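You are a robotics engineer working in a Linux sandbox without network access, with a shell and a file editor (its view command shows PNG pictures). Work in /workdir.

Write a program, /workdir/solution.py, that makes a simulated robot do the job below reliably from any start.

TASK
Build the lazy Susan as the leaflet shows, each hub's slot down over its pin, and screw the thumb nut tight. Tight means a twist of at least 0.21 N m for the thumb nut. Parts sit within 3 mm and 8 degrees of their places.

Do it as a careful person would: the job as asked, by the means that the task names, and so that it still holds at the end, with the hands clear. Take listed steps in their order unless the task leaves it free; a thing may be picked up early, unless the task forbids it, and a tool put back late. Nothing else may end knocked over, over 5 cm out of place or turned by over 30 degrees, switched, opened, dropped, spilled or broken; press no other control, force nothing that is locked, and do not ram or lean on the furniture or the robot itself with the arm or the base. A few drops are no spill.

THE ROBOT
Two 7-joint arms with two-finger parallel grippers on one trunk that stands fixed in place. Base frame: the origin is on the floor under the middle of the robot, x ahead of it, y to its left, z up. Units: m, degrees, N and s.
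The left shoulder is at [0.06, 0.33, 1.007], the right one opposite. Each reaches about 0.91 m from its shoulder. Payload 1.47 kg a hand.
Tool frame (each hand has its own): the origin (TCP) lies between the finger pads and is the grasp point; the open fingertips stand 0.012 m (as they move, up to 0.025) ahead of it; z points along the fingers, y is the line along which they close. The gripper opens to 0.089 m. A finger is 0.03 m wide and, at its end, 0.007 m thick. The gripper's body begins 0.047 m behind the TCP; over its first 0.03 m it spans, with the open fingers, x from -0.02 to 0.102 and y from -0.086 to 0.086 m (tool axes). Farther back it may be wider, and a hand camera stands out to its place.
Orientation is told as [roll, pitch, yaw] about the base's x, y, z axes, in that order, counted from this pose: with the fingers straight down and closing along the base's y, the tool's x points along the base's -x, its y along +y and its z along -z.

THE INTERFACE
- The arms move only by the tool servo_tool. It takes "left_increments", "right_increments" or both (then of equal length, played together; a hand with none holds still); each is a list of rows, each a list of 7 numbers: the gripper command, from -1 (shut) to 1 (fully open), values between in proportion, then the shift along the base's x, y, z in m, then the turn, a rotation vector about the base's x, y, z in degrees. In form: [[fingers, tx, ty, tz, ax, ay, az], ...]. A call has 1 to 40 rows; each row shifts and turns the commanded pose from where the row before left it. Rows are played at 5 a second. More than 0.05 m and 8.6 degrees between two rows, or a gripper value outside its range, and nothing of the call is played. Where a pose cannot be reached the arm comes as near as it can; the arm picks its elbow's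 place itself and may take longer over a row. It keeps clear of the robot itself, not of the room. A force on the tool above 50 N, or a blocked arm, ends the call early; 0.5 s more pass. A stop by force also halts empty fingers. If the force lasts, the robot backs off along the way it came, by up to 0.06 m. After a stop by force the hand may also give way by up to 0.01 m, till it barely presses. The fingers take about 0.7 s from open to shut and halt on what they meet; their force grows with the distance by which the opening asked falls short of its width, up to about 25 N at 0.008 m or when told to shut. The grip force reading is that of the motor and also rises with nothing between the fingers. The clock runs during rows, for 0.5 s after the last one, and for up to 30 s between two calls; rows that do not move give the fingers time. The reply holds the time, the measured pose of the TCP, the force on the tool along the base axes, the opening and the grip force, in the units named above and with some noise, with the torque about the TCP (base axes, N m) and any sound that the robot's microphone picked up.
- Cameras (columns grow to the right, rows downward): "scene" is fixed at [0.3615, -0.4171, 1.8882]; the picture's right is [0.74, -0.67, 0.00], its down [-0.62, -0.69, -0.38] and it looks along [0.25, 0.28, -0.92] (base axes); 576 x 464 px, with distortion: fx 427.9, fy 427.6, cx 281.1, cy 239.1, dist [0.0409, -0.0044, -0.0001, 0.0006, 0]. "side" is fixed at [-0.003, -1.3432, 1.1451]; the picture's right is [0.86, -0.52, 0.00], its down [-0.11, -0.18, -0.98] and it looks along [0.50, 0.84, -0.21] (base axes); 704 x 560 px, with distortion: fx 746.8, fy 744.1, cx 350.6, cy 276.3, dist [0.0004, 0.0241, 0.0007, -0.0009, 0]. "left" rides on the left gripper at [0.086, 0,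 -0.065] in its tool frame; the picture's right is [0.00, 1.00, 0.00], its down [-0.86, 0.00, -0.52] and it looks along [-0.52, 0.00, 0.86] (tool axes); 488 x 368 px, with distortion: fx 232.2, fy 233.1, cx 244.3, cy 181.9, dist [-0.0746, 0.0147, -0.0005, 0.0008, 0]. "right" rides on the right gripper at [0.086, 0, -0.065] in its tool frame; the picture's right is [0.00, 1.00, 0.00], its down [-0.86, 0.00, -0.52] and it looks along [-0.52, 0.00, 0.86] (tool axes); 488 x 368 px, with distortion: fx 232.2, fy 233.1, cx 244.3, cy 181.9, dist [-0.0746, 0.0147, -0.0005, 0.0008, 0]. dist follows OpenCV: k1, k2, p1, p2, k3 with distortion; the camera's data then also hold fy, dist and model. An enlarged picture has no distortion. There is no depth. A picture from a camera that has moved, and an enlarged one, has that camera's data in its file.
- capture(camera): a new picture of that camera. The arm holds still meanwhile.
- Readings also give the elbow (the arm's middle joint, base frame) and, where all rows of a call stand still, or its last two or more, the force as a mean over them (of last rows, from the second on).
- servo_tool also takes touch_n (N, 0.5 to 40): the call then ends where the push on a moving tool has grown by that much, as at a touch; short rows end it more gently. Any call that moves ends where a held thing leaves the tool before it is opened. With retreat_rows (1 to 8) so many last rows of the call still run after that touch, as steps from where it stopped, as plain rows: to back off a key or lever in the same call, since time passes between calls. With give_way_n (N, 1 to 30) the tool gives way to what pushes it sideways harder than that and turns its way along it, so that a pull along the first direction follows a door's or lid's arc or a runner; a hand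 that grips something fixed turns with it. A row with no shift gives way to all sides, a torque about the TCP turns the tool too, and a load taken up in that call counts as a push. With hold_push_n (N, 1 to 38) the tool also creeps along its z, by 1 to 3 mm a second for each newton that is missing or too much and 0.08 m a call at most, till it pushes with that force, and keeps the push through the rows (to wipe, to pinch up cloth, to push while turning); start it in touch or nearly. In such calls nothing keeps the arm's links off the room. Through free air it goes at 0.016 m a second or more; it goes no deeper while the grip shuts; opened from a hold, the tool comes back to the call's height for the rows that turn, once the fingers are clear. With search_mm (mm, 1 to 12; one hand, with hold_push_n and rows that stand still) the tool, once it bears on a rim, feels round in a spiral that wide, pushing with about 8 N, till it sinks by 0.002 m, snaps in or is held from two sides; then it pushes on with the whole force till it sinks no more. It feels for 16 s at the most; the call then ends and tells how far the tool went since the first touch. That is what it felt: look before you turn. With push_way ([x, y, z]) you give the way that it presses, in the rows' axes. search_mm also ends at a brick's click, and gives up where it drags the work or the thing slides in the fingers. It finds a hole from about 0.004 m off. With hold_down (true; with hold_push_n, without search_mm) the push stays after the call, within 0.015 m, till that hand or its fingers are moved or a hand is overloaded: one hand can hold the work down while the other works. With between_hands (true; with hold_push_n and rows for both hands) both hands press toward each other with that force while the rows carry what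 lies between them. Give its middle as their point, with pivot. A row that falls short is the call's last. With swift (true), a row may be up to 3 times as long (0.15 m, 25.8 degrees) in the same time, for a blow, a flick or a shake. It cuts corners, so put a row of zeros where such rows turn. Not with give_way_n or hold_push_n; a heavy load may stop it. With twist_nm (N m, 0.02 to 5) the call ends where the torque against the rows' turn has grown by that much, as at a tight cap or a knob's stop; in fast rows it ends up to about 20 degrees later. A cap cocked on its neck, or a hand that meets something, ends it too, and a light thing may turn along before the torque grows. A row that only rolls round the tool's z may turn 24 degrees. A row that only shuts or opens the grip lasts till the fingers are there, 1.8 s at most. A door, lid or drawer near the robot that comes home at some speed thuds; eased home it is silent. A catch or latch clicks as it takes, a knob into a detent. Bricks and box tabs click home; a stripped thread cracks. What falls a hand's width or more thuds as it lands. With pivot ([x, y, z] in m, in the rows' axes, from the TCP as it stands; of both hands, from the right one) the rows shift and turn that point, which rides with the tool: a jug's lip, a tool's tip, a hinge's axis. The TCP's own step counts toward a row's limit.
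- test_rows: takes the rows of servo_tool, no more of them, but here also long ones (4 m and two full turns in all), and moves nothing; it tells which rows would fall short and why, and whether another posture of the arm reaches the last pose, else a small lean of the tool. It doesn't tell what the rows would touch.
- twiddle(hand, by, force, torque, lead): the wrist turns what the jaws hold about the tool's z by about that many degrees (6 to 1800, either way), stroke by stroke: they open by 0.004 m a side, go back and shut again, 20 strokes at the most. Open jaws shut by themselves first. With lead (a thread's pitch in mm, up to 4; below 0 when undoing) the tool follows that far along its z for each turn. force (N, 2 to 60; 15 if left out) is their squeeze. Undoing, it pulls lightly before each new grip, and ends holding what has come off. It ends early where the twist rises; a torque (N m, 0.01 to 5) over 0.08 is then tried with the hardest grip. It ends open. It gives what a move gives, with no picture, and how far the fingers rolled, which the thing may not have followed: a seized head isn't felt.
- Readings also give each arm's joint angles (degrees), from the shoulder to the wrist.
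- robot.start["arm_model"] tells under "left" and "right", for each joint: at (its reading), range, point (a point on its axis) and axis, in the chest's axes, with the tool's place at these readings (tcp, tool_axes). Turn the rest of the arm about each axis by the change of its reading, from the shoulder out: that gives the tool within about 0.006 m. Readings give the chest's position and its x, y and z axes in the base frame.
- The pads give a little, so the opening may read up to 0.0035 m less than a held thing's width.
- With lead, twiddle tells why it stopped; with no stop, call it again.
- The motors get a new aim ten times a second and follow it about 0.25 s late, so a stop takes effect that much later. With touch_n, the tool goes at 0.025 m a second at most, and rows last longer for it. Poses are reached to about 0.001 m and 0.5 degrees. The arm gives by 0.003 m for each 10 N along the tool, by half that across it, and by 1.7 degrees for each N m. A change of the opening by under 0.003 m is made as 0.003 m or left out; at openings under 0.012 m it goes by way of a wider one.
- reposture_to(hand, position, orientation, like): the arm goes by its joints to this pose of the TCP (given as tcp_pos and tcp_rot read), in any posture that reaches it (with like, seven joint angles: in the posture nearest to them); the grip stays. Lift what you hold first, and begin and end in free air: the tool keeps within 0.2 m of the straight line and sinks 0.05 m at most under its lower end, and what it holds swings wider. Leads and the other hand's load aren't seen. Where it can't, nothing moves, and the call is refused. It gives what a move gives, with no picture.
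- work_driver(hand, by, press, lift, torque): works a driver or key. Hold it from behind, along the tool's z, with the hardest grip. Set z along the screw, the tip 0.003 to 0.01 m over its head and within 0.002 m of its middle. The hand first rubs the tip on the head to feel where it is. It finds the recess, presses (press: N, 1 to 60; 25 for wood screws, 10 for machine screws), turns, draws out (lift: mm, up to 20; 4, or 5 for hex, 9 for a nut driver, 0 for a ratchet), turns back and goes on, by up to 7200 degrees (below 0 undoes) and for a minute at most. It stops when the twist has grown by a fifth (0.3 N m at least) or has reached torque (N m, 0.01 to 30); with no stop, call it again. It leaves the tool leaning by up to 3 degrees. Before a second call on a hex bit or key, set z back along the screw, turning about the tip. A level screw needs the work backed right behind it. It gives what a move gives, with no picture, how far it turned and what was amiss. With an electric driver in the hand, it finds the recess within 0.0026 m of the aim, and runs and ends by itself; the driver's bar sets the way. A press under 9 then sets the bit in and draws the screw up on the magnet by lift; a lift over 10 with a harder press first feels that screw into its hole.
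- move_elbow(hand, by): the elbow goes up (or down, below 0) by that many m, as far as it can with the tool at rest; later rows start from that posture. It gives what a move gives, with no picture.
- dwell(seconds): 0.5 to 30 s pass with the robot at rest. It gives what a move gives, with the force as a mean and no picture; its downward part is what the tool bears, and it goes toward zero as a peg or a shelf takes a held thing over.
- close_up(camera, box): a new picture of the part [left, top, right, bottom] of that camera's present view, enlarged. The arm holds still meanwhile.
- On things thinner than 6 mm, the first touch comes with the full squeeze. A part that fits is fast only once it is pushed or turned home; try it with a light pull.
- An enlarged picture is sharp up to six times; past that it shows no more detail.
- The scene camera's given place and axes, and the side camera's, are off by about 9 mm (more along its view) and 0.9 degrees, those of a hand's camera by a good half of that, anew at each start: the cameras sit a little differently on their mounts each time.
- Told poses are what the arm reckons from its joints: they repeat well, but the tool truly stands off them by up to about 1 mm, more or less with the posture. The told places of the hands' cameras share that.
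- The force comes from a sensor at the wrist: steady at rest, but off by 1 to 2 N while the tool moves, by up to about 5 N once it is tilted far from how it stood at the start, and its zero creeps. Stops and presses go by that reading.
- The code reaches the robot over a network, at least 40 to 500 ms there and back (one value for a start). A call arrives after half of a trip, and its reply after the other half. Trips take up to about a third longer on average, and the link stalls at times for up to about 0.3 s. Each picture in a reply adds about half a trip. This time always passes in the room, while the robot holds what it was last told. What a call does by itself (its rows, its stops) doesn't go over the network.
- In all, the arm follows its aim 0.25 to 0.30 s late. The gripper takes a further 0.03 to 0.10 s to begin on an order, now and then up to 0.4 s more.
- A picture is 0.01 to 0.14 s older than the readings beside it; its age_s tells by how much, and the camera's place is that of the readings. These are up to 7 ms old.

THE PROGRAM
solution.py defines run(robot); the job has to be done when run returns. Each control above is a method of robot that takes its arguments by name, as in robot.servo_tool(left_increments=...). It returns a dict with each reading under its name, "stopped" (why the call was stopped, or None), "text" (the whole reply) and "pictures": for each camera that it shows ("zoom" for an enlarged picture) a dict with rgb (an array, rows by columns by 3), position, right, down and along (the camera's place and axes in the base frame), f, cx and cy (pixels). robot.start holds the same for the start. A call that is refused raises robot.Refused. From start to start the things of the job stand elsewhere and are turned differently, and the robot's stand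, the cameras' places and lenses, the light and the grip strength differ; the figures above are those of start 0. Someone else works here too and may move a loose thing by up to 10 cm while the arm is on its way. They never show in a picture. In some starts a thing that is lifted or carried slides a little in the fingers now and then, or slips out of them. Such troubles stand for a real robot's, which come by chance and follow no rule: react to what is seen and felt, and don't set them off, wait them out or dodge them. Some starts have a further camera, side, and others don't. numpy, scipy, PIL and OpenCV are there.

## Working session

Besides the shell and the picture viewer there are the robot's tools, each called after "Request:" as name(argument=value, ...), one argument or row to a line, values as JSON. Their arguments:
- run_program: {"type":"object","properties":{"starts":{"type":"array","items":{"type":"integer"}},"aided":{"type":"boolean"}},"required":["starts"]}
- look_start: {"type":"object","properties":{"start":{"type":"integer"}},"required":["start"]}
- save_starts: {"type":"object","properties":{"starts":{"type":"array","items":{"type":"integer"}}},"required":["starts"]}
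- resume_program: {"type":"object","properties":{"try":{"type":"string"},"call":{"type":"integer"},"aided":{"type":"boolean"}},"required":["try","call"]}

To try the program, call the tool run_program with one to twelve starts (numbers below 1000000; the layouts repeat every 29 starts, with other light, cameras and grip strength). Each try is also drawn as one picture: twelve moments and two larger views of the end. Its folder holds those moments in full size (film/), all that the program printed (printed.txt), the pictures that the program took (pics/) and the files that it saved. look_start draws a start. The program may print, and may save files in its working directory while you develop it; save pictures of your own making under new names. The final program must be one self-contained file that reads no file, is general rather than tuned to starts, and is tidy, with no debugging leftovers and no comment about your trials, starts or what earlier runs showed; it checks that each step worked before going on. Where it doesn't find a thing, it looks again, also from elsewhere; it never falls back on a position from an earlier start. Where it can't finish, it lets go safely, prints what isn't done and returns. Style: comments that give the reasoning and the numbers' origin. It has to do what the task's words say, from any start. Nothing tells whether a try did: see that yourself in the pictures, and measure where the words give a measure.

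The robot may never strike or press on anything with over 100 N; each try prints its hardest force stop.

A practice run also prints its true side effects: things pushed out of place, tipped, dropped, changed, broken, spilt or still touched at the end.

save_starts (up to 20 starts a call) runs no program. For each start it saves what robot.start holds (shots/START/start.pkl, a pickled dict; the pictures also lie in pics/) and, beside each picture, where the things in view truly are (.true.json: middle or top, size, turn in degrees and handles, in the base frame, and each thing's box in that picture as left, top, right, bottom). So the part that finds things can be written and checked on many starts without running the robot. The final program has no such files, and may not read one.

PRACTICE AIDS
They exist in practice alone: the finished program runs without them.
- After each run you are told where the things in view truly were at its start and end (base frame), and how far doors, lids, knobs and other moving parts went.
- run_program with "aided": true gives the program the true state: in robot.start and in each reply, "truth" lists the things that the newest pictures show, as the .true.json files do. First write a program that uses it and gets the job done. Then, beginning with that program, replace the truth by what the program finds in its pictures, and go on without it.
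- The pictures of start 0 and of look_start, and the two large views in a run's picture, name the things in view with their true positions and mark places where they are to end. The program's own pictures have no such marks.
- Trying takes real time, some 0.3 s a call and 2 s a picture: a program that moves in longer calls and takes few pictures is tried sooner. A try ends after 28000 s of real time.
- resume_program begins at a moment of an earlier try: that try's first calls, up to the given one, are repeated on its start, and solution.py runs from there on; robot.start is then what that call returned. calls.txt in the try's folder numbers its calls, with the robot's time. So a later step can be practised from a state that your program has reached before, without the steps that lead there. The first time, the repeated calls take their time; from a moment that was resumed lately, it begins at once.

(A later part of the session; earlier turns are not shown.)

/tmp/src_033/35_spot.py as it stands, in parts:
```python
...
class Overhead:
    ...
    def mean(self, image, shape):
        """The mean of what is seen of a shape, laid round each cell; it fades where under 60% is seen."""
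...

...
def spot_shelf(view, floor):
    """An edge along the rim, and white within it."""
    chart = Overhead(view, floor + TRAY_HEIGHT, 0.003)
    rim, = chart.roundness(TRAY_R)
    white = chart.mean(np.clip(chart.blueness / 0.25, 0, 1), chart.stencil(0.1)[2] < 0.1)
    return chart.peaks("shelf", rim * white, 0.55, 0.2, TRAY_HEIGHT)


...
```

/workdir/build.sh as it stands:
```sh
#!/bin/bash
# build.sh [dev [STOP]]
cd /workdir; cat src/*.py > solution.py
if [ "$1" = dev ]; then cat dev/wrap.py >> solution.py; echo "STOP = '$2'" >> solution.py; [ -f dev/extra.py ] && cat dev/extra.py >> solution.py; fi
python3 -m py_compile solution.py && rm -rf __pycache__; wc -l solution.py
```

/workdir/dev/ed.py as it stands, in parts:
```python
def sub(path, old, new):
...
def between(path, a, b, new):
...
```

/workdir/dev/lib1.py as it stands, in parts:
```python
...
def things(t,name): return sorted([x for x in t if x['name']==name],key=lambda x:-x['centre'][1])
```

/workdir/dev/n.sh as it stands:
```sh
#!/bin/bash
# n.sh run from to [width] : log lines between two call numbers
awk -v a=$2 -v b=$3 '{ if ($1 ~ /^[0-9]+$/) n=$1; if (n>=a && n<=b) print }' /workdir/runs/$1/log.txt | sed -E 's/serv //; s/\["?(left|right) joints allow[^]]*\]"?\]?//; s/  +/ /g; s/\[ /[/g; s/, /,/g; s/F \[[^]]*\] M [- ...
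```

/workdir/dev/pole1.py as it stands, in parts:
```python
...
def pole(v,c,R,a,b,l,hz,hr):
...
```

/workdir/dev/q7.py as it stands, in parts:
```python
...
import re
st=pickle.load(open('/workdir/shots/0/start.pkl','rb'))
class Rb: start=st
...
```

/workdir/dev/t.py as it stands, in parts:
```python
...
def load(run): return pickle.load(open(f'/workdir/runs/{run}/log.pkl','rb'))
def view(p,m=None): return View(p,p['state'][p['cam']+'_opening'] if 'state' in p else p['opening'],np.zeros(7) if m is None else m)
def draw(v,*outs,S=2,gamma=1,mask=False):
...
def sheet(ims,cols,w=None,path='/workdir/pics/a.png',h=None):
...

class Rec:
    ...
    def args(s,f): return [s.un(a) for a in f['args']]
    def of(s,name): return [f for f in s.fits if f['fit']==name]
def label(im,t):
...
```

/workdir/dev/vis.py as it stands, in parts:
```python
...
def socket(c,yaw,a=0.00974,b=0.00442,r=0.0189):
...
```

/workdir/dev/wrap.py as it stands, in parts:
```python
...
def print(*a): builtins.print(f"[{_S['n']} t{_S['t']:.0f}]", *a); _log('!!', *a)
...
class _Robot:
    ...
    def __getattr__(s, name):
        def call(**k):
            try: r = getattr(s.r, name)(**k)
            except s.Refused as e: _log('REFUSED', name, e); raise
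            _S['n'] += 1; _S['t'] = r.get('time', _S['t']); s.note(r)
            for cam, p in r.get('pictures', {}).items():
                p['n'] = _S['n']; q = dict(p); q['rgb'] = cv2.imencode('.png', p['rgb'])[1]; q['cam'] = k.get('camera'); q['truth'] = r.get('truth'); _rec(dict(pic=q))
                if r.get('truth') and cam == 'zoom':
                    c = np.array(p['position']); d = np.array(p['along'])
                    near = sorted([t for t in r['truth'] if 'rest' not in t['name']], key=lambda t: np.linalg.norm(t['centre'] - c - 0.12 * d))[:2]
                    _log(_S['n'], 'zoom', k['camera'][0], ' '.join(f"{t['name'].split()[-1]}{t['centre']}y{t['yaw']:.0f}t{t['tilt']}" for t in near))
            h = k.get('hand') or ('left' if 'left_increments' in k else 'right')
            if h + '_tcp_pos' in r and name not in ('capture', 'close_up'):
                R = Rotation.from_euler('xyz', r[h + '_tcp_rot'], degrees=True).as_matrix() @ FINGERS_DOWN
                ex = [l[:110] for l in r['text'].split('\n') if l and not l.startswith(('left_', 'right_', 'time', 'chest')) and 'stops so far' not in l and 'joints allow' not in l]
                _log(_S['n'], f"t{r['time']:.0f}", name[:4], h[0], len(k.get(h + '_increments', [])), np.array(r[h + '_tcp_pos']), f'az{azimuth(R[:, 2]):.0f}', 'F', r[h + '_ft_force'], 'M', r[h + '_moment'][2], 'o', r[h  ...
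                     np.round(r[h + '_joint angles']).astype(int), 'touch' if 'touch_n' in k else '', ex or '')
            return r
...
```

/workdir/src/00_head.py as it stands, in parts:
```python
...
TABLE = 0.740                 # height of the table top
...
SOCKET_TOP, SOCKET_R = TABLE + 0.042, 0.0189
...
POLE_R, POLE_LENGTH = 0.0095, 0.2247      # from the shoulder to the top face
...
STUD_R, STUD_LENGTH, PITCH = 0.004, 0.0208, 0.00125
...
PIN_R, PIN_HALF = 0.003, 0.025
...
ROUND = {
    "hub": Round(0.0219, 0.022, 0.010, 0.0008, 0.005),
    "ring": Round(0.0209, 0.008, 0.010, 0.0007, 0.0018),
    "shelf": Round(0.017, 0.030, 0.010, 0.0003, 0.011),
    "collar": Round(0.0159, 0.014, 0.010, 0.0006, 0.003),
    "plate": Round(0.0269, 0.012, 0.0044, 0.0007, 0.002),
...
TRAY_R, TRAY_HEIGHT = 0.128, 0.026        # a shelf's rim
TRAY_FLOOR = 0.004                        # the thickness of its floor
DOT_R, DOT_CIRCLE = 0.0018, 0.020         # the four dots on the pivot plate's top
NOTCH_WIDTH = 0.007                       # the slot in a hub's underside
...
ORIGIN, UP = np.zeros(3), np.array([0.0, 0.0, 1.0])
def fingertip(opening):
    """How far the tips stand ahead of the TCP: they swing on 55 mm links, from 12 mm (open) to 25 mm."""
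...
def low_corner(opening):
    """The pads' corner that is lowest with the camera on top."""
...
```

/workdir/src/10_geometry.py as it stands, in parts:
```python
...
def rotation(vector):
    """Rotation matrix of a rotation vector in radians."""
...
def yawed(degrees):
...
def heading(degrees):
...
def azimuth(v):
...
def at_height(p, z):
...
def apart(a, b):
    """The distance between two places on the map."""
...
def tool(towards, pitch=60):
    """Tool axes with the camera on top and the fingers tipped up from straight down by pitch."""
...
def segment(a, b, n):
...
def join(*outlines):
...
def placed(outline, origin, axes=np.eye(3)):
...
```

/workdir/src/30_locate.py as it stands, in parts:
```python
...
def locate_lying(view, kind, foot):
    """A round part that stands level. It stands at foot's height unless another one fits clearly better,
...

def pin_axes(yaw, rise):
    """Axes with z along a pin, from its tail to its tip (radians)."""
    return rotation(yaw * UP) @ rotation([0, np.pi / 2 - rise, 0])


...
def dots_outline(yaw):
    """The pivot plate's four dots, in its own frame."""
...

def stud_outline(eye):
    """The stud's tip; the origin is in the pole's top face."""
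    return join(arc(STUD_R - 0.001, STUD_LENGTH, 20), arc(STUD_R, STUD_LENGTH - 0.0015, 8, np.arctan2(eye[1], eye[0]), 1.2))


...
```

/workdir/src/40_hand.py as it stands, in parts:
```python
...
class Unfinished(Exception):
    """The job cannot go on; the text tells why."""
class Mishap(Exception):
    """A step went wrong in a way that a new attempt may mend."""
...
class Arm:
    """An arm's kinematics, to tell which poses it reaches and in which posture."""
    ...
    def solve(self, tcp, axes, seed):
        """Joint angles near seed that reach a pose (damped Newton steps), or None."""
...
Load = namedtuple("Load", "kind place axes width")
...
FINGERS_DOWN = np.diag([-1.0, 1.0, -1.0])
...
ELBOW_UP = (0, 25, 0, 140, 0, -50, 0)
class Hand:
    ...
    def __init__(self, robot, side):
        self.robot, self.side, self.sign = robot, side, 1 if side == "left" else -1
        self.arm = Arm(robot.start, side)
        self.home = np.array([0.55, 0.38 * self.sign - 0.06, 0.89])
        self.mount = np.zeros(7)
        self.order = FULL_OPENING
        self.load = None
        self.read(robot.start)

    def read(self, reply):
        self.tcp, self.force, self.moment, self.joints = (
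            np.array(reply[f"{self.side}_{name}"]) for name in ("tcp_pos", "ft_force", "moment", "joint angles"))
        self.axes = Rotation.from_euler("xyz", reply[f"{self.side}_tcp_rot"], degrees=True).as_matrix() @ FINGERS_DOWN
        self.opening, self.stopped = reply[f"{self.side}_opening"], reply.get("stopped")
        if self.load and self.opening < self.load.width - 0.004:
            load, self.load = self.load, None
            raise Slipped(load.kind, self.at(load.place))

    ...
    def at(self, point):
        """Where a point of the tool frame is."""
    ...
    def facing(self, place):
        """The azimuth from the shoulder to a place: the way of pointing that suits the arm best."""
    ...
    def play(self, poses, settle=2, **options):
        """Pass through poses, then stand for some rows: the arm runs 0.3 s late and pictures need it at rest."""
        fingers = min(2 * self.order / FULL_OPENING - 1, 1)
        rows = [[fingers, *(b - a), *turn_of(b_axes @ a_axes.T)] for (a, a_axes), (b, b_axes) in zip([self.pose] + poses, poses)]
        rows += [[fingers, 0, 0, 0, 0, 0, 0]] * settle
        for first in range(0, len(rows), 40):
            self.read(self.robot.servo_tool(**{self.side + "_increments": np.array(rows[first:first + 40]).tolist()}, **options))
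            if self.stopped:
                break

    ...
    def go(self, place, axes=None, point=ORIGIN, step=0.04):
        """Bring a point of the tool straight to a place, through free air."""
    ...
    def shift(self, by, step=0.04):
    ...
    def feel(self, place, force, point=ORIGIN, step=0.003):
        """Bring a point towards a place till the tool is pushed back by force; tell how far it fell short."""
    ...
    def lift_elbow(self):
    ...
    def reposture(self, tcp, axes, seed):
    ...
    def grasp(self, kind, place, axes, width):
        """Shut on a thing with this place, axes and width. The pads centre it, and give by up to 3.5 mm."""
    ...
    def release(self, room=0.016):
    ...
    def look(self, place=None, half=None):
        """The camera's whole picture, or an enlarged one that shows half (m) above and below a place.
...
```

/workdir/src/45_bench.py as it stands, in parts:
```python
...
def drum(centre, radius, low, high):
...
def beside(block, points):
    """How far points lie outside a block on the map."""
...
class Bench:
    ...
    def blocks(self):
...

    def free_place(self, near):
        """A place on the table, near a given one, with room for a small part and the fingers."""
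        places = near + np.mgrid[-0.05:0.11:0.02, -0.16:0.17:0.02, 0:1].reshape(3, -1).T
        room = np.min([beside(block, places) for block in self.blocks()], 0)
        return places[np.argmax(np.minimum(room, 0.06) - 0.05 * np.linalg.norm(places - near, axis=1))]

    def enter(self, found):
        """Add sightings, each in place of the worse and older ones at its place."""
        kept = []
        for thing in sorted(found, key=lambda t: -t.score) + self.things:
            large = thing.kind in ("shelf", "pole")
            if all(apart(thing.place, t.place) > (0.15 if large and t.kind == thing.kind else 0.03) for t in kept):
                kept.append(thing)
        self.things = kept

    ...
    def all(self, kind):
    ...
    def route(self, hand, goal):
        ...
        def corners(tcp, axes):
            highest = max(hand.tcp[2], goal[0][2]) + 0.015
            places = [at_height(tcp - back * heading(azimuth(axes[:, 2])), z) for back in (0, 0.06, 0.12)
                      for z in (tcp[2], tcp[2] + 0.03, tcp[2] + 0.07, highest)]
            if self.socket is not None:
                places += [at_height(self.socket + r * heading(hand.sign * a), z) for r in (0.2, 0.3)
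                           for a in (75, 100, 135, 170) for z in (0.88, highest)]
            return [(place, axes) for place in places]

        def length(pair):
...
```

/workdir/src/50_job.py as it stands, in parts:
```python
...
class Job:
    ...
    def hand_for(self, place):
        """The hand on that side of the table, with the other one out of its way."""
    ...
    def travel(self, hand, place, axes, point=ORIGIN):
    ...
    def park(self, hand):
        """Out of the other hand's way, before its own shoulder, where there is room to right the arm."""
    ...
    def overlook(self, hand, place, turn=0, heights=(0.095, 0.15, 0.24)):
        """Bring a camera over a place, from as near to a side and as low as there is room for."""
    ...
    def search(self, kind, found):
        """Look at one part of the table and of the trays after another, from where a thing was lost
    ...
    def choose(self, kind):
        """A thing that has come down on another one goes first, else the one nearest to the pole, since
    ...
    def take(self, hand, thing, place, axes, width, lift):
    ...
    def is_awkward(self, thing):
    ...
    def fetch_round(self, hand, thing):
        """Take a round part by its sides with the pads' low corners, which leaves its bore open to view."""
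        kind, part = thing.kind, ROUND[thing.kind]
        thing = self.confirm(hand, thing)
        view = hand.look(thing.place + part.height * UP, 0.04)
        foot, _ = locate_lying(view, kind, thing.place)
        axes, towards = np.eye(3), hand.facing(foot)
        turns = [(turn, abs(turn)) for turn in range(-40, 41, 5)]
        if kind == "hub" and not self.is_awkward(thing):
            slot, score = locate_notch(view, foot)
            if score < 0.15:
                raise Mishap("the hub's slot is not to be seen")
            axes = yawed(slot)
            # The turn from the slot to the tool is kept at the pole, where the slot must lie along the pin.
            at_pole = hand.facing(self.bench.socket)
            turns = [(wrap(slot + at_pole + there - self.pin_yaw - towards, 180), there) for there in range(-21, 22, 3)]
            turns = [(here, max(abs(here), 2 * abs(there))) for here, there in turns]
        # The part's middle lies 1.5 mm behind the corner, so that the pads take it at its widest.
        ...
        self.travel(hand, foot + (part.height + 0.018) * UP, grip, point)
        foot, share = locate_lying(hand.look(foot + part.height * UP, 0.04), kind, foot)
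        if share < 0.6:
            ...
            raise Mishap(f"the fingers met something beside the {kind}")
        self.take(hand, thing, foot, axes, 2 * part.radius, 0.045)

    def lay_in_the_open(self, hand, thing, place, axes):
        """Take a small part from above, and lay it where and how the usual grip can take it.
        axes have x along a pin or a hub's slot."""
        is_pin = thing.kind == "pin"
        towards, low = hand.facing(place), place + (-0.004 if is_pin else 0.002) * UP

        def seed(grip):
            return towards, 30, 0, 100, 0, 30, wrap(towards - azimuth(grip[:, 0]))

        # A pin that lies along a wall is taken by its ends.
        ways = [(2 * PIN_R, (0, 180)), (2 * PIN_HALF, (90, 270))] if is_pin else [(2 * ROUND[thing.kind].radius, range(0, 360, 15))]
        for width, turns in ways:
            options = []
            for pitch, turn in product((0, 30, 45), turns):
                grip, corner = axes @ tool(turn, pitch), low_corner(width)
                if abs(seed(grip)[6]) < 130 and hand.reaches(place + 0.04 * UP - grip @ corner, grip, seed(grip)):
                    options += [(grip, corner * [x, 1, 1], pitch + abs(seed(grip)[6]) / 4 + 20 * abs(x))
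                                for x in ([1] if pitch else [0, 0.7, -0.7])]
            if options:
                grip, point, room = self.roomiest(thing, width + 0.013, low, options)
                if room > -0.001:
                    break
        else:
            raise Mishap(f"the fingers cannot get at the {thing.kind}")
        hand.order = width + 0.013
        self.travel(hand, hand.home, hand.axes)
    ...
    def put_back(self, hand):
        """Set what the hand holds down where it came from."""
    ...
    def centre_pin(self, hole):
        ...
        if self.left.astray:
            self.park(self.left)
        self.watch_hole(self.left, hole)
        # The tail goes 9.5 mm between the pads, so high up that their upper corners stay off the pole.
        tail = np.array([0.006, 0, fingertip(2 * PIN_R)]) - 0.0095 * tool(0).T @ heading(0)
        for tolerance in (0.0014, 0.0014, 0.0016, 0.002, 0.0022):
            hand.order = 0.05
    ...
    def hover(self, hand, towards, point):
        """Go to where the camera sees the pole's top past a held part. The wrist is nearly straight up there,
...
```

```bash
cd /workdir/dev && cat ed.py && cat t.py | head -60 && ls ../shots | head -3 && python3 - <<'EOF'
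from ed import *
sub(S,'rim * white, 0.55, 0.2','rim * white, 0.65, 0.2')
EOF
```

```text
def sub(path, old, new):
    path='/workdir/src/'+path; s=open(path).read(); assert s.count(old)==1, (path, old[:60], s.count(old)); open(path,'w').write(s.replace(old,new))
def between(path, a, b, new):
    path='/workdir/src/'+path; s=open(path).read(); assert s.count(a)==1,(a,s.count(a)); i=s.index(a); j=s.index(b,i+1) if b else len(s); open(path,'w').write(s[:i]+new+s[j:])
H,G,V,L,S,A,B,J='00_head.py 10_geometry.py 20_view.py 30_locate.py 35_spot.py 40_hand.py 45_bench.py 50_job.py'.split()
import glob,pickle,sys,time
for f in sorted(glob.glob('/workdir/src/*.py')): exec(compile(open(f).read(),f,'exec'))
np.set_printoptions(precision=4,suppress=True,linewidth=200)
sys.path.insert(0,'/workdir/dev')
from truth import truth
STARTS=(0,3,5,9,12,16,21,26)
def load(run): return pickle.load(open(f'/workdir/runs/{run}/log.pkl','rb'))
def view(p,m=None): return View(p,p['state'][p['cam']+'_opening'] if 'state' in p else p['opening'],np.zeros(7) if m is None else m)
def draw(v,*outs,S=2,gamma=1,mask=False):
    im=(255*(v.image/255)**gamma).astype(np.uint8)
    if mask: im=im.copy(); im[v.clear==0,2]//=2; im[v.clear==0,2]+=100
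    im=cv2.resize(im,None,fx=S,fy=S,interpolation=cv2.INTER_CUBIC)
    for o,col in zip(outs,[(0,255,0),(255,0,0),(0,0,255),(255,0,255)]*5):
        for u in v.project(o[0] if o.ndim==3 else o):
            if np.all(np.abs(u)<5000): cv2.circle(im,(int((u[0]+.5)*S*16-8),int((u[1]+.5)*S*16-8)),24,col,-1,cv2.LINE_AA,4)
    return im
def sheet(ims,cols,w=None,path='/workdir/pics/a.png',h=None):
    w=w or ims[0].shape[1]; h=h or int(w*ims[0].shape[0]/ims[0].shape[1])
    ims=[cv2.resize(i,(w,h),interpolation=cv2.INTER_AREA) for i in ims]
    while len(ims)%cols: ims.append(ims[0]*0)
    cv2.imwrite(path,np.vstack([np.hstack(ims[r:r+cols]) for r in range(0,len(ims),cols)])[:,:,::-1])

class Rec:
    def __init__(s,run):
        s.pics={}; s.fits=[]
        with open(f'/workdir/runs/{run}/rec.pkl','rb') as f:
            while True:
                try: x=pickle.load(f)
                except Exception: break
                if 'pic' in x: s.pics[x['pic']['n']]=x['pic']
                else: s.fits.append(x)
    def pic(s,n):
        p=dict(s.pics[n]); p['rgb']=cv2.imdecode(p['rgb'],1); return p
    def un(s,x):
        if isinstance(x,dict) and 'view' in x:
            v=View(s.pic(x['view']),x['opening'],x['mount']); v.n=x['view']; return v
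        return [s.un(y) for y in x] if isinstance(x,list) else x
    def args(s,f): return [s.un(a) for a in f['args']]
    def of(s,name): return [f for f in s.fits if f['fit']==name]
def label(im,t):
    im=np.ascontiguousarray(im); cv2.putText(im,str(t),(4,int(im.shape[1]/28)),0,im.shape[1]/800,(255,255,0),max(1,im.shape[1]//480)); return im
0
1
10
```

```bash
cd /workdir/dev && cat > h1.py <<'EOF'
# offline: hover from random pick-up poses, with the arm model standing in for the robot
from t import *
start=pickle.load(open('/workdir/shots/0/start.pkl','rb'))
class Fake:
    class Refused(Exception): pass
    def __init__(s):
        s.start=start; s.arm={h:Arm(start,h) for h in ('left','right')}; s.st={}; s.rows=0; s.minelbow=180
    def put(s,h,tcp,axes,j): s.st[h]=[tcp,axes,j]
    def reply(s,h):
        t,a,j=s.st[h]
        return {h+'_tcp_pos':t,h+'_ft_force':np.zeros(3),h+'_moment':np.zeros(3),h+'_joint angles':j,h+'_opening':0.034,
          h+'_tcp_rot':Rotation.from_matrix(a@FINGERS_DOWN).as_euler('xyz',degrees=True)}
    def servo_tool(s,**k):
        h='left' if 'left_increments' in k else 'right'; t,a,j=s.st[h]
        for r in k[h+'_increments']:
            r=np.array(r); t=t+r[1:4]; a=rotation(np.radians(r[4:]))@a; j=s.arm[h].solve(t,a,j); s.rows+=1
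            if j is None: raise Mishap('unreachable')
            s.st[h]=[t,a,j]; s.minelbow=min(s.minelbow,j[3])
        return s.reply(h)
    def move_elbow(s,hand,by): return s.reply(hand)
    def reposture_to(s,hand,position,orientation,like): s.st[hand]=[np.array(position),Rotation.from_euler('xyz',orientation,degrees=True).as_matrix()@FINGERS_DOWN,np.array(like)]; return s.reply(hand)
rng=np.random.default_rng(int(sys.argv[1]) if len(sys.argv)>1 else 0); out=[]
for i in range(int(sys.argv[2]) if len(sys.argv)>2 else 120):
    f=Fake(); job=Job(f); b=job.bench
    b.socket=np.array([rng.uniform(.715,.805),rng.uniform(-.13,-.07),SOCKET_TOP]); b.top=b.socket+POLE_LENGTH*UP
    b.stack=[drum(ORIGIN,.012,TABLE,b.top[2]+STUD_LENGTH)]
    kind=rng.choice(['shelf','ring','hub','nut']); tiers=2 if kind=='nut' else rng.integers(0,2+(kind=='ring'))
    for z in (0.826,0.941)[:tiers]: b.stack.append(drum(ORIGIN,TRAY_R,z,z+TRAY_HEIGHT))
    hand=job.hands[rng.integers(2)]; L=hand is job.left
    p=np.array([rng.uniform(.75,.87),rng.uniform(.22,.27) if L else rng.uniform(-.47,-.39),TABLE]) if kind=='shelf' else np.array([rng.uniform(.54,.7),rng.uniform(.08,.42) if L else rng.uniform(-.6,-.28),TABLE])
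    part=ROUND[kind]; point=low_corner(2*part.radius)-tool(0).T@[.0015,0,part.grip]
    ax=tool(hand.facing(p)+(rng.uniform(-40,40) if kind!='shelf' and rng.random()<.5 else 0)); tcp=p+.045*UP-ax@point
    j=hand.arm.solve(tcp,ax,np.array(ELBOW_UP)+np.array([1,0,-1,0,0,0,0])*rng.uniform(-30,30))
    if j is None: continue
    f.put(hand.side,tcp,ax,j); hand.read(f.reply(hand.side)); hand.order=0; hand.load=Load(kind,point,tool(0).T,0.034)
    towards=hand.facing(b.socket)+(rng.uniform(-21,21) if kind=='hub' else 25 if kind=='nut' and not L else 0)
    t0=time.process_time()
    try:
        job.hover(hand,towards,point); j7=hand.joints[6]
        hand.go(b.top+(STUD_LENGTH+.012)*UP,None,point); r='ok'
    except Mishap as e: r=str(e); j7=999
    out.append((r=='ok',abs(j7),f.minelbow,f.rows,time.process_time()-t0))
    if r!='ok' or abs(j7)>70 or f.minelbow<48: print(kind,hand.side,tiers,b.socket[:2].round(2),p[:2].round(2),r,hand.joints.round(),round(f.minelbow),round(towards-hand.facing(b.socket)))
o=np.array(out); print(len(o),'ok',o[:,0].mean(),'j7',np.percentile(o[:,1],[50,90,100]).round(),'elbow',np.percentile(o[:,2],[0,10,50]).round(),'rows',o[:,3].mean(),'cpu',o[:,4].mean())
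EOF
python3 h1.py 0 150 | tail -22
```

```text
hub right 1 [ 0.73 -0.09] [ 0.64 -0.48] ok [  14.   25.   -6.   81. -128.  -23.  123.] 81 8
hub right 1 [ 0.73 -0.12] [ 0.65 -0.54] ok [  35.   29.   -7.   78.  126.  -29. -111.] 78 -17
shelf right 1 [ 0.72 -0.08] [ 0.77 -0.39] ok [  39.   24.  -32.   84. -127.  -21.  134.] 67 0
nut right 2 [ 0.73 -0.11] [ 0.63 -0.34] ok [  -6.   35.   12.   70. -128.  -38.  107.] 70 25
shelf right 1 [ 0.73 -0.11] [ 0.85 -0.44] ok [  35.   24.  -30.   83. -131.  -21.  137.] 61 0
nut right 2 [ 0.73 -0.11] [ 0.63 -0.41] ok [  -5.   36.   13.   67. -131.  -38.  109.] 61 25
shelf right 0 [ 0.74 -0.12] [ 0.77 -0.42] ok [  32.   27.  -28.   78. -135.  -22.  142.] 78 0
hub right 1 [ 0.79 -0.1 ] [ 0.66 -0.31] ok [ 15.  26.   4.  89.  62.  13. -71.] 89 15
nut right 2 [ 0.73 -0.09] [ 0.65 -0.29] ok [   7.   36.   -7.   68. -115.  -43.  102.] 62 25
ring right 2 [ 0.74 -0.12] [ 0.65 -0.48] ok [  33.   25.  -31.   84. -124.  -20.  131.] 58 0
nut right 2 [ 0.73 -0.13] [ 0.57 -0.34] ok [  -2.   33.    4.   73. -120.  -40.  101.] 64 25
nut right 2 [ 0.72 -0.11] [ 0.62 -0.31] ok [  -2.   33.    6.   72. -122.  -39.  103.] 65 25
nut right 2 [ 0.74 -0.13] [ 0.61 -0.31] ok [  -7.   36.   12.   68. -130.  -38.  109.] 58 25
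nut right 2 [ 0.8  -0.11] [ 0.62 -0.57] ok [-21.  34.  46.  90.  28.  12. -60.] 90 25
nut right 2 [ 0.75 -0.09] [ 0.59 -0.51] ok [-13.  23.  35.  97.  56.  16. -79.] 97 25
nut right 2 [ 0.75 -0.09] [ 0.65 -0.45] ok [   0.   42.    8.   56. -133.  -41.  115.] 56 25
nut right 2 [ 0.8  -0.11] [ 0.59 -0.35] ok [-17.  33.  41.  88.  34.  14. -63.] 88 25
150 ok 1.0 j7 [ 26.  77. 139.] elbow [56. 65. 87.] rows 22.653333333333332 cpu 0.6035096934066667
```

```bash
cd /workdir/dev && python3 - <<'EOF'
from ed import *
sub(B,'''            places = [at_height(tcp - back * heading(azimuth(axes[:, 2])), z) for back in (0, 0.06, 0.12)
                      for z in (tcp[2], tcp[2] + 0.03, tcp[2] + 0.07, highest)]
            if self.socket is not None:
                places += [at_height(self.socket + r * heading(hand.sign * a), z) for r in (0.2, 0.3)
                           for a in (75, 100, 135, 170) for z in (0.88, highest)]
            return [(place, axes) for place in places]
''','''            """Behind and over an end, and round the pole. The hand swings along with the arm, which spares the wrist."""
            places = [at_height(tcp - back * heading(azimuth(axes[:, 2])), z) for back in (0, 0.06, 0.12)
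                      for z in (tcp[2], tcp[2] + 0.03, tcp[2] + 0.07, highest)]
            if self.socket is not None:
                places += [at_height(self.socket + r * heading(hand.sign * a), z) for r in (0.2, 0.3)
                           for a in (75, 100, 135, 170) for z in (0.88, highest)]
            return [(place, yawed(hand.facing(place) - hand.facing(tcp)) @ axes) for place in places]
''')
EOF
grep -n "hand.home" ../src/50_job.py; python3 h1.py 0 150 | tail -12
```

```text
48:        if hand.sign * (hand.tcp[1] - hand.home[1]) < -0.02 or hand.tcp[2] < hand.home[2] - 0.02 or hand.astray:
49:            self.travel(hand, hand.home, tool(0))
267:        self.travel(hand, hand.home, hand.axes)
268:        hand.reposture(hand.home + 0.02 * UP, grip, seed(grip))
272:        goal = self.bench.free_place(at_height(hand.home + [0.06, 0, 0], TABLE + PIN_R * is_pin))
280:        self.travel(hand, hand.home, hand.axes)
281:        hand.reposture(hand.home, tool(0), ELBOW_UP)
509:            self.travel(hand, hand.home, tool(0))
hub right 1 [ 0.73 -0.09] [ 0.64 -0.48] ok [  14.   25.   -6.   81. -128.  -23.  123.] 81 8
hub right 1 [ 0.73 -0.12] [ 0.65 -0.54] ok [  35.   29.   -7.   78.  126.  -29. -111.] 78 -17
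hub right 1 [ 0.79 -0.1 ] [ 0.66 -0.31] ok [ 15.  26.   4.  89.  62.  13. -71.] 89 15
nut right 2 [ 0.72 -0.11] [ 0.62 -0.31] ok [   5.   33.   -6.   74. -113.  -42.   98.] 74 25
nut right 2 [ 0.8  -0.11] [ 0.62 -0.57] ok [-21.  34.  46.  90.  28.  12. -60.] 90 25
nut right 2 [ 0.75 -0.09] [ 0.59 -0.51] ok [-13.  23.  35.  97.  56.  16. -79.] 97 25
nut right 2 [ 0.8  -0.11] [ 0.59 -0.35] ok [-17.  33.  41.  88.  34.  14. -63.] 88 25
150 ok 1.0 j7 [17. 45. 98.] elbow [60. 69. 90.] rows 22.0 cpu 0.6105037260266669
```

```bash
cd /workdir/dev && python3 - <<'EOF'
from ed import *
sub(A,'''        self.home = np.array([0.55, 0.38 * self.sign - 0.06, 0.89])
''','''        self.home = np.array([0.55, 0.38 * self.sign - 0.06, 0.89])
        self.home_axes = tool(self.facing(self.home))
''')
sub(J,'''            self.travel(hand, hand.home, tool(0))
        if hand.astray''','''            self.travel(hand, hand.home, hand.home_axes)
        if hand.astray''')
sub(J,'hand.reposture(hand.home, tool(0), ELBOW_UP)','hand.reposture(hand.home, hand.home_axes, ELBOW_UP)')
sub(J,'''            self.travel(hand, hand.home, tool(0))
            hand.lift_elbow()''','''            self.travel(hand, hand.home, hand.home_axes)
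            hand.lift_elbow()''')
sub(J,'''        self.park(self.left)
        foot = self.bench.top''','''        self.park(self.left)
        if hand.astray:
            self.park(hand)
        foot = self.bench.top''')
EOF
sed -i 's/b.socket=np.array(\[rng.uniform(.715,.805),rng.uniform(-.13,-.07),SOCKET_TOP\]); /b.socket=np.array([rng.uniform(.66,.84),rng.uniform(-.16,-.04),SOCKET_TOP])\n    if job.overreach(b.socket)>0: continue\n    /' h1.py; (python3 h1.py 1 300 | awk '{print}' > /tmp/a.txt &  python3 h1.py 2 300 > /tmp/b.txt; wait); cat /tmp/a.txt /tmp/b.txt | awk '!/ ok \[/ || $(NF-1)<55' | tail -30
```

```text
shelf right 1 [ 0.7  -0.13] [ 0.81 -0.4 ] unreachable [  2.  13.  -1. 112.   4.  -5.  -3.] 109 0
229 ok 0.9956331877729258 j7 [ 18.  64. 999.] elbow [59. 75. 94.] rows 22.100436681222707 cpu 0.6412478637336249
nut right 2 [ 0.68 -0.06] [ 0.59 -0.38] unreachable [ 18.  10.  -7. 115.  34.  -6. -30.] 115 25
shelf right 0 [ 0.7  -0.13] [ 0.77 -0.42] unreachable [-10.  13.   8. 112. -25.  -4.  22.] 112 0
216 ok 0.9907407407407407 j7 [ 18.  67. 999.] elbow [61. 72. 93.] rows 21.546296296296298 cpu 0.6162865552129636
```

```bash
cd /workdir && python3 - <<'EOF'
import re,glob
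tot=0
for d in sorted(glob.glob('/workdir/runs/0*_start*')):
    try: L=open(d+'/log.txt').read().split('\n')
    except: continue
    steps=[l for l in L if l.startswith('==')]
    inj=any('INJECT' in l for l in L)
    if len(steps)>=15 and not inj: tot+=1
    for i,l in enumerate(L):
        if 'slipped out' in l and not any('INJECT' in x for x in L[max(0,i-4):i]):
            prev=[x for x in L[max(0,i-8):i] if re.match(r'\d+ t\d',x)]
            z=[re.search(r'\[([^]]*)\]',p).group(1).split() for p in prev[-3:]]
            row=re.search(r'stopped in row (\d+)',prev[-1])
            print(d.split('/')[-1],l[3:45],[[round(float(a),2) for a in q] for q in z[-2:]],row and row.group(1),prev[-1].split()[4],'thud' in prev[-1])
print(tot)
EOF
```

```text
032_start13 fit the lower ring: the ring slipped out o [[0.67, -0.04, 1.07], [0.55, 0.17, 0.8]] 12 12 False
033_start11 fit the upper pin: the pin slipped out of  [[0.65, -0.28, 0.79], [0.65, -0.28, 0.86]] 4 4 False
033_start13 fit the pivot plate: the plate slipped out [[0.65, 0.41, 0.81], [0.64, 0.28, 0.89]] 5 15 False
037_start19 fit the pivot plate: the plate slipped out [[0.58, 0.33, 0.84], [0.66, 0.1, 0.98]] 8 14 True
040_start25 fit the pivot plate: the plate slipped out [[0.56, 0.36, 0.84], [0.59, 0.23, 0.91]] 5 15 True
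040_start26 screw the thumb nut tight: the nut slipped [[0.59, -0.55, 0.77], [0.59, -0.55, 0.81]] 6 6 False
27
```

```bash
cd /workdir && python3 - <<'EOF'
import re,glob
for d in sorted(glob.glob('/workdir/runs/0*_start*')):
    try: L=open(d+'/log.txt').read().split('\n')
    except: continue
    for i,l in enumerate(L):
        m=re.search(r'INJECT (\w+) at (\[.*\]) over ([\d.]+)',l)
        if m:
            k=m.group(1); nxt=None; end='?'
            for x in L[i+1:]:
                if x.startswith('=='): end='next'; break
                if 'Stopped' in x: end='STOPPED'; break
                if 'INJECT' in x: end='again'; break
                q=re.search(r'zoom . '+k+r'(\[[^]]*\])y(-?\d+)t(\d+)',x)
                if q and not nxt: nxt=(q.group(1),q.group(3))
            print(d.split('/')[-1],k,m.group(3),nxt,end)
EOF
```

```text
034_start11 pin 0.07 ('[0.666, -0.284, 0.757]', '90') next
034_start11 hub 0.10 ('[0.546, 0.037, 0.751]', '0') next
034_start15 hub 0.15 ('[0.652, 0.01, 0.757]', '161') STOPPED
034_start17 plate 0.11 ('[0.572, 0.335, 0.746]', '0') next
034_start17 nut 0.07 ('[0.645, -0.447, 0.747]', '0') ?
034_start18 pin 0.04 ('[0.725, -0.013, 0.755]', '90') next
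034_start18 hub 0.13 ('[0.651, 0.02, 0.751]', '0') next
034_start18 collar 0.07 ('[0.673, -0.39, 0.747]', '0') next
034_start18 pin 0.09 ('[0.696, -0.037, 0.832]', '90') next
034_start18 hub 0.10 ('[0.61, -0.262, 0.751]', '0') next
034_start18 shelf 0.05 ('[0.849, -0.436, 0.755]', '0') next
034_start18 plate 0.13 ('[0.615, 0.253, 0.746]', '0') next
034_start18 nut 0.10 ('[0.746, -0.181, 0.949]', '2') ?
034_start5 collar 0.07 ('[0.622, -0.461, 0.747]', '0') next
034_start5 pin 0.07 ('[0.692, -0.335, 0.743]', '90') next
034_start5 plate 0.08 ('[0.677, -0.085, 0.95]', '1') next
034_start7 pin 0.06 ('[0.693, -0.072, 0.755]', '90') next
034_start7 ring 0.07 ('[0.595, -0.381, 0.744]', '0') next
034_start7 ring 0.10 ('[0.58, 0.142, 0.744]', '0') next
034_start7 shelf 0.11 ('[0.791, -0.421, 0.755]', '0') next
034_start7 nut 0.08 None STOPPED
```

```bash
cd /workdir/dev && python3 - <<'EOF'
from ed import *
sub(L,'''def stud_outline(eye):''','''def lies_upside_down(view, kind, foot):
    """A hub that shows its slot on top, or a plate that shows no dots. The other parts are alike both ways."""
    def shows(outline):
        return max(view.search(placed(outline, foot, yawed(yaw)), 0.0005, 0.0004)[1] for yaw in range(0, 180, 2))

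    if kind == "hub":
        hub = ROUND["hub"]
        ends = [(np.array([x * r, y * NOTCH_WIDTH / 2, hub.height]) for r in (hub.bore + 0.001, hub.radius - 0.002)) for x in (1, -1) for y in (1, -1)]
        return shows(join(*[segment(*end, 10) for end in ends]))
    return kind == "plate" and shows(dots_outline(0))


def stud_outline(eye):''')
EOF
cat > u1.py <<'EOF'
from t import *
import os
out={'hub':[],'plate':[]}
for d in sorted(glob.glob('/workdir/runs/0[34]*_start*')):
    run=os.path.basename(d)
    if run<'032' or not os.path.exists(d+'/rec.pkl'): continue
    R=Rec(run); last=None
    for f in R.of('locate_lying'):
        k=f['args'][1]
        if k in out and k!=last and f['out'][1]>0.6:
            v,k,_=R.args(f); out[k].append((lies_upside_down(v,k,f['out'][0]),run,v.n))
        last=k
for k,o in out.items():
    o.sort(); print(k,len(o),[(round(float(a),2),b,c) for a,b,c in o[:3]+o[-3:]],np.median([a for a,_,_ in o]))
EOF
python3 u1.py
```

```text
hub 71 [(0.0, '040_start28', 237), (0.0, '037_start19', 274), (0.0, '037_start22', 269), (0.06, '037_start20', 100), (0.07, '037_start1', 99), (0.07, '034_start15', 246)] 0.01598661073658085
plate 31 [(0.95, '037_start22', 389), (0.96, '034_start17', 340), (0.96, '040_start25', 453), (0.99, '034_start7', 422), (0.99, '037_start4', 340), (0.99, '034_start18', 480)] 0.974748604157151
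```

```bash
cd /workdir/dev && python3 - <<'EOF'
from ed import *
sub(L,'''        return shows(join(*[segment(*end, 10) for end in ends]))
    return kind == "plate" and shows(dots_outline(0))''','''        return shows(join(*[segment(*end, 10) for end in ends])) > 0.4
    return kind == "plate" and shows(dots_outline(0)) < 0.4''')
sub(J,'''        axes, towards = np.eye(3), hand.facing(foot)
        turns = [(turn, abs(turn)) for turn in range(-40, 41, 5)]
        if kind == "hub" and not self.is_awkward(thing):''','''        axes, towards = np.eye(3), hand.facing(foot)
        turns = [(turn, abs(turn)) for turn in range(-40, 41, 5)]
        upside_down = share > 0.6 and lies_upside_down(view, kind, foot)
        if kind == "hub" and not upside_down and not self.is_awkward(thing):''')
sub(J,"foot, _ = locate_lying(view, kind, thing.place)","foot, share = locate_lying(view, kind, thing.place)")
sub(J,'''        self.take(hand, thing, foot, axes, 2 * part.radius, 0.045)
''','''        self.take(hand, thing, foot, axes, 2 * part.radius, 0.045)
        if upside_down:
            self.turn_over(hand, thing)
            raise Mishap(f"the {kind} lay upside down")

    def turn_over(self, hand, thing):
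        """Two quarter turns about the line between the pads. Between them the part stands on its rim,
        and the fingers stay round it so that it cannot roll away."""
        part, goal = ROUND[thing.kind], self.bench.free_place(at_height(hand.home + [0.06, 0, 0], TABLE))
        before, after = tool(hand.facing(goal)), tool(hand.facing(goal), -30)
        middle = hand.load.place + part.height / 2 * hand.load.axes[:, 2]
        self.travel(hand, goal + 0.05 * UP, before, middle)
        hand.go(goal + 0.05 * UP, after, middle)
        hand.feel(goal + (part.radius - 0.005) * UP, 3, middle)
        hand.release(0.008)
        # Taken here, both the part on its rim and the part laid flat leave the pads clear of the table.
        place, middle = hand.at(middle), np.array([0.004, 0, fingertip(2 * part.radius) - 0.005])
        hand.go(place + 0.001 * UP, before, middle, 0.01)
        hand.grasp(thing.kind, place, np.eye(3), 2 * part.radius)
        hand.shift(0.02 * UP)
        hand.go(goal + 0.05 * UP, after, middle)
        hand.feel(goal, 3, middle)
        hand.release()
        self.bench.enter([thing._replace(place=goal)])
        hand.shift(0.05 * UP)
        hand.go(goal + 0.1 * UP, before)
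''')
EOF
cat > extra.py <<'EOF'
_steps = Job.steps
def _st(self):
    def flip(kind, forced):
        global lies_upside_down
        keep = lies_upside_down
        if forced: lies_upside_down = lambda *a: True
        try:
            hand, thing = self.choose(kind)
            if 'flipped' in _S and not forced: thing = min(self.bench.all(kind), key=lambda t: apart(t.place, _S['flipped'])); hand = self.hand_for(thing.place)
            self.fetch_round(hand, thing)
        except Mishap as e:
            print(e)
            if 'upside' not in str(e): raise
            _S['flipped'] = self.bench.things[0].place
        finally: lies_upside_down = keep
        if hand.load: print('held', kind); self.put_back(hand)
        self.overlook(hand, _S['flipped']); hand.look(_S['flipped'], 0.04)
    yield from list(_steps(self))[:3]
    for kind in ('plate', 'hub'):
        for forced in (True, False): yield f'flip {kind} {forced}', partial(flip, kind, forced)
Job.steps = _st
EOF
cd .. && ./build.sh dev ""
```

```text
2140 solution.py
```

Request:
run_program(
  starts=[3],
  aided=true,
)

```text
start 3: the program ran to its end; ended at 608 s after 320 calls; force stops 0; side effects: none; picture: runs/041_start3/film.png
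truly, at the start (base frame, m): carousel base middle [0.786, -0.094, 0.761], turned -83.0 degrees; carousel pole middle [0.571, -0.081, 0.759], turned -6.0 degrees; shelf pin middle [0.728, 0.069, 0.757], turned -102.0 degrees; shelf hub middle [0.583, 0.13, 0.751], turned -100.0 degrees; bearing ring middle [0.555, 0.211, 0.744], turned -92.0 degrees; carousel shelf middle [0.768, 0.268, 0.755], turned -94.0 degrees; shelf collar middle [0.564, 0.268, 0.747], turned -95.0 degrees; shelf pin middle [0.647, -0.309, 0.757], turned -93.0 degrees; shelf hub middle [0.657, -0.38, 0.751], turned -72.0 degrees; bearing ring middle [0.578, -0.347, 0.744], turned -114.0 degrees; carousel shelf middle [0.874, -0.433, 0.755], turned -92.0 degrees; shelf collar middle [0.575, -0.455, 0.747], turned -77.0 degrees; pivot plate middle [0.581, 0.341, 0.746], turned -101.0 degrees; thumb nut middle [0.629, -0.507, 0.747], turned -110.0 degrees; pole rest middle [0.572, -0.08, 0.749], turned -96.0 degrees; pin rest middle [0.647, -0.308, 0.748], turned -93.0 degrees
truly, at the end (base frame, m): 
[45 t104] the plate lay upside down
[58 t126] held plate
[83 t168] the left arm does not reach [0.66 0.44 0.8 ]
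[83 t168] flip hub True: the left arm does not reach [0.66 0.44 0.8 ]
[108 t213] the left arm does not reach [0.66 0.44 0.8 ]
[108 t213] flip hub True: the left arm does not reach [0.66 0.44 0.8 ]
[134 t261] the left arm does not reach [0.66 0.44 0.8 ]
[134 t261] flip hub True: the left arm does not reach [0.66 0.44 0.8 ]
[158 t306] the left arm does not reach [0.66 0.44 0.8 ]
[158 t306] flip hub True: the left arm does not reach [0.66 0.44 0.8 ]
[183 t353] the left arm does not reach [0.66 0.44 0.8 ]
[183 t353] flip hub True: the left arm does not reach [0.66 0.44 0.8 ]
[209 t399] the left arm does not reach [0.66 0.44 0.8 ]
[209 t399] flip hub True: the left arm does not reach [0.66 0.44 0.8 ]
[236 t450] the left arm does not reach [0.66 0.44 0.8 ]
[236 t450] flip hub True: the left arm does not reach [0.66 0.44 0.8 ]
[261 t495] the left arm does not reach [0.66 0.44 0.8 ]
[261 t495] flip hub True: the left arm does not reach [0.66 0.44 0.8 ]
[289 t547] the left arm does not reach [0.66 0.44 0.8 ]
[289 t547] flip hub True: the left arm does not reach [0.66 0.44 0.8 ]
[313 t592] the left arm does not reach [0.66 0.44 0.8 ]
[313 t592] flip hub True: the left arm does not reach [0.66 0.44 0.8 ]
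[313 t592] Stopped: ten attempts failed. Not done: flip hub True, flip hub False.
calls 320 time 608 cpu 87
```

```bash
cd /workdir && dev/n.sh 041_start3 32 56 125 | grep -v 'move\|map'; echo; dev/n.sh 041_start3 72 77 150
```

```text
32 t72 l 3 [0.5709 0.3408 0.766 ] az1 o 0.0527 [14 47 -16 145 -2 -71 13] 
33 t74 l 6 [0.5711 0.3416 0.8103] az1 o 0.0527 [15 37 -18 150 -4 -65 11] 
34 t75 l 3 [0.59 0.3587 0.8099] az3 o 0.0527 [13 38 -18 146 -4 -63 12] 
35 t79 l 14 [0.6201 0.3614 0.8013] az-176 o 0.0527 [-12 58 18 57 -13 97 7] 
36 t82 l 12 [0.6198 0.361 0.7768] az-176 o 0.0527 [-12 60 17 58 -13 94 7] touch ['stop 10 (left hand): the force on the tool 
37 t83 l 3 [0.6198 0.361 0.7768] az-176 o 0.0605 [-12 60 17 58 -13 94 7] 
38 t87 l 14 [0.5828 0.3588 0.7723] az3 o 0.0605 [22 49 -27 143 -4 -68 22] 
39 t88 l 3 [0.5828 0.3588 0.7721] az3 o 0.0527 [22 49 -27 143 -4 -68 22] 
40 t90 l 3 [0.5832 0.3591 0.7918] az3 o 0.0527 [23 44 -28 145 -6 -66 21] 
41 t93 l 14 [0.605 0.3603 0.8077] az-176 o 0.0527 [-18 54 25 65 -17 94 10] 
42 t97 l 19 [0.6053 0.3603 0.7673] az-176 o 0.0527 [-17 57 24 66 -17 90 10] touch ['stop 16 (left hand): the force on the too
43 t98 l 3 [0.6052 0.3603 0.7672] az-176 o 0.0688 [-17 57 24 66 -17 90 10] 
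44 t100 l 4 [0.6045 0.3601 0.8171] az-176 o 0.0688 [-17 53 24 65 -16 95 9] 
45 t104 l 14 [0.6002 0.3596 0.8399] az3 o 0.0688 [35 39 -43 146 -13 -58 30] 
!! the plate lay upside down
46 t106 l 5 [0.5148 0.3562 0.8354] az3 o 0.0688 [39 37 -44 161 -9 -70 27] 
47 zoom l plate[0.6,0.359,0.746]y-73t180 collar[0.564,0.268,0.747]y-95t0
== flip plate False
48 t108 l 4 [0.5492 0.3194 0.8896] az-1 o 0.0688 [46 21 -50 159 -12 -56 20] 
49 t110 repo l 0 [0.5493 0.3196 0.8898] az-1 o 0.0688 [1 14 1 160 1 -54 0] 
50 t112 l 4 [0.515 0.355 0.8347] az3 o 0.0595 [-2 28 -1 162 -1 -70 1] 
52 zoom l plate[0.6,0.359,0.746]y-73t180 collar[0.564,0.268,0.747]y-95t0
 ~ locate_lying V52 plate -> ([0.6002 0.3602 0.74 ] 1.000)
53 t118 l 5 [0.5898 0.3599 0.7958] az3 o 0.0695 [-2 39 -1 145 0 -64 1] 
54 zoom l plate[0.6,0.359,0.746]y-73t180 collar[0.564,0.268,0.747]y-95t0
 ~ locate_lying V54 plate -> ([0.6003 0.3602 0.74 ] 1.000)
55 t120 l 3 [0.5892 0.3597 0.7821] az3 o 0.0695 [-2 42 -1 144 0 -66 1] 
56 t122 l 7 [0.5909 0.3595 0.7662] az3 o 0.0695 [-2 46 -1 141 0 -68 1] touch 

72 t151 l 3 [0.5734 0.1341 0.7693] az-20 o 0.0432 [14 46 8 139 2 -65 -6] 
73 t153 l 6 [0.5734 0.1338 0.8145] az-20 o 0.0432 [14 36 9 143 3 -60 -6] 
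74 t156 l 10 [0.6296 0.4381 0.8084] az11 o 0.0432 [-8 39 -4 137 -1 -55 3] 
75 t159 l 14 [0.656 0.4429 0.8021] az-168 o 0.0428 [-12 76 3 22 -2 108 1] ['left hand out of reach,approached as far as the arm can: row 12 (row 12: t
76 t160 l 2 [0.6563 0.4429 0.8021] az-168 o 0.0428 [-12 76 3 22 -2 108 1] 
77 t161 move l 0 [0.6562 0.4431 0.8021] az-169 o 0.0428 [-11 74 3 25 -2 107 1] ['left hand out of reach,approached as far as the arm can: row 1']
```

```bash
cd /workdir/dev && python3 - <<'EOF'
from t import *
R=Rec('041_start3'); fs=[f for f in R.of('locate_lying')]
ims=[label(draw(R.args(f)[0],S=1),f['n']) for f in (fs[0],fs[2])]
sheet(ims,2)
EOF
ls ../start0/pics ../pics | head -30
```

```text
../pics:
a.png
b.png
leaf.png
scenes0.png
scenes1.png
scenes2.png

../start0/pics:
000_left.json
000_left.png
000_right.json
000_right.png
000_scene.json
000_scene.png
000_side.json
000_side.png
```

View /workdir/pics/a.png

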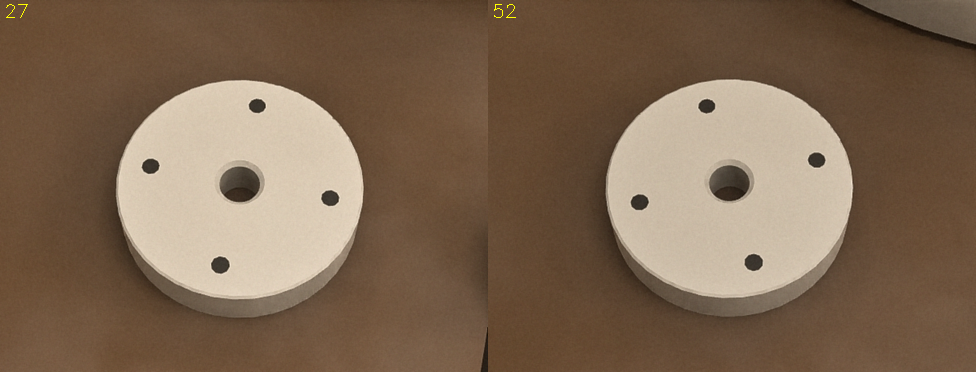

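```bash
cd /workdir/dev && python3 - <<'EOF'
from ed import *
between(L,'def lies_upside_down(view, kind, foot):','def stud_outline(eye):','')
sub(L,'''def pin_axes(yaw, rise):''','''def shows_notch_on_top(view, foot):
    """Whether a hub lies upside down. The other round parts are alike both ways."""
    hub = ROUND["hub"]
    sides = join(*[segment(*[[x * r, y * NOTCH_WIDTH / 2, hub.height] for r in (hub.bore + 0.001, hub.radius - 0.002)], 10)
                   for x, y in product((1, -1), repeat=2)])
    return any(view.search(placed(sides, foot, yawed(yaw)), 0.0005, 0.0004)[1] > 0.4 for yaw in range(0, 180, 2))


def pin_axes(yaw, rise):''')
sub(J,'upside_down = share > 0.6 and lies_upside_down(view, kind, foot)','upside_down = kind == "hub" and shows_notch_on_top(view, foot)')
sub(J,"foot, share = locate_lying(view, kind, thing.place)","foot, _ = locate_lying(view, kind, thing.place)")
sub(J,'''            raise Mishap(f"the {kind} lay upside down")''','''            raise Mishap("the hub lay upside down")''')
between(B,'    def free_place(self, near):','    def enter(self','''    def free_place(self, hand, farthest, beyond=0.0):
        """A place on the table before a hand's shoulder, up to x = farthest, with room for a small part
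        and the fingers, and as much room again a little way beyond it."""
        places = np.mgrid[0.56:farthest:0.02, -0.16:0.17:0.02, 0:1].reshape(3, -1).T + [0, hand.arm.shoulder[1], TABLE]
        room = np.min([beside(block, places + [x, 0, 0]) for block in self.blocks() for x in (0, beyond)], 0)
        return places[np.argmax(np.minimum(room, 0.06) - 0.05 * np.linalg.norm(places - hand.home, axis=1))]

''')
sub(J,"goal = self.bench.free_place(at_height(hand.home + [0.06, 0, 0], TABLE + PIN_R * is_pin))","goal = self.bench.free_place(hand, 0.71) + PIN_R * is_pin * UP")
between(J,'    def turn_over(self, hand, thing):','        before, after = ','''    def turn_over(self, hand, thing):
        """Two quarter turns about the line between the pads. Between them the part stands on its rim,
        and the fingers stay round it so that it cannot roll away. With the fingers tipped back, the
        arm reaches only 0.55 m and the camera hangs low, 0.11 m beyond them."""
        part, goal = ROUND[thing.kind], self.bench.free_place(hand, 0.59, 0.11)
''')
sub(H,"# the four dots on the pivot plate's top","# the four dots on either face of the pivot plate")
EOF
cat > extra.py <<'EOF'
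_steps = Job.steps
def _st(self):
    def flip(k, forced):
        global shows_notch_on_top
        keep = shows_notch_on_top
        if forced: shows_notch_on_top = lambda *a: True
        try:
            thing = sorted(self.bench.all('hub'), key=lambda t: t.place[1])[k]; hand = self.hand_for(thing.place)
            self.fetch_round(hand, thing)
        except Mishap as e:
            print(e)
            if 'upside' not in str(e): raise Unfinished('dev')
            _S['flipped'] = self.bench.things[0].place
        finally: shows_notch_on_top = keep
        if hand.load: print('held'); self.put_back(hand)
        self.overlook(hand, _S['flipped']); hand.look(_S['flipped'], 0.04)
    yield from list(_steps(self))[:3]
    for k in (0, -1):
        for forced in (True, False): yield f'flip {k} {forced}', partial(flip, k, forced)
Job.steps = _st
EOF
cd .. && ./build.sh dev ""
```

```text
2137 solution.py
```

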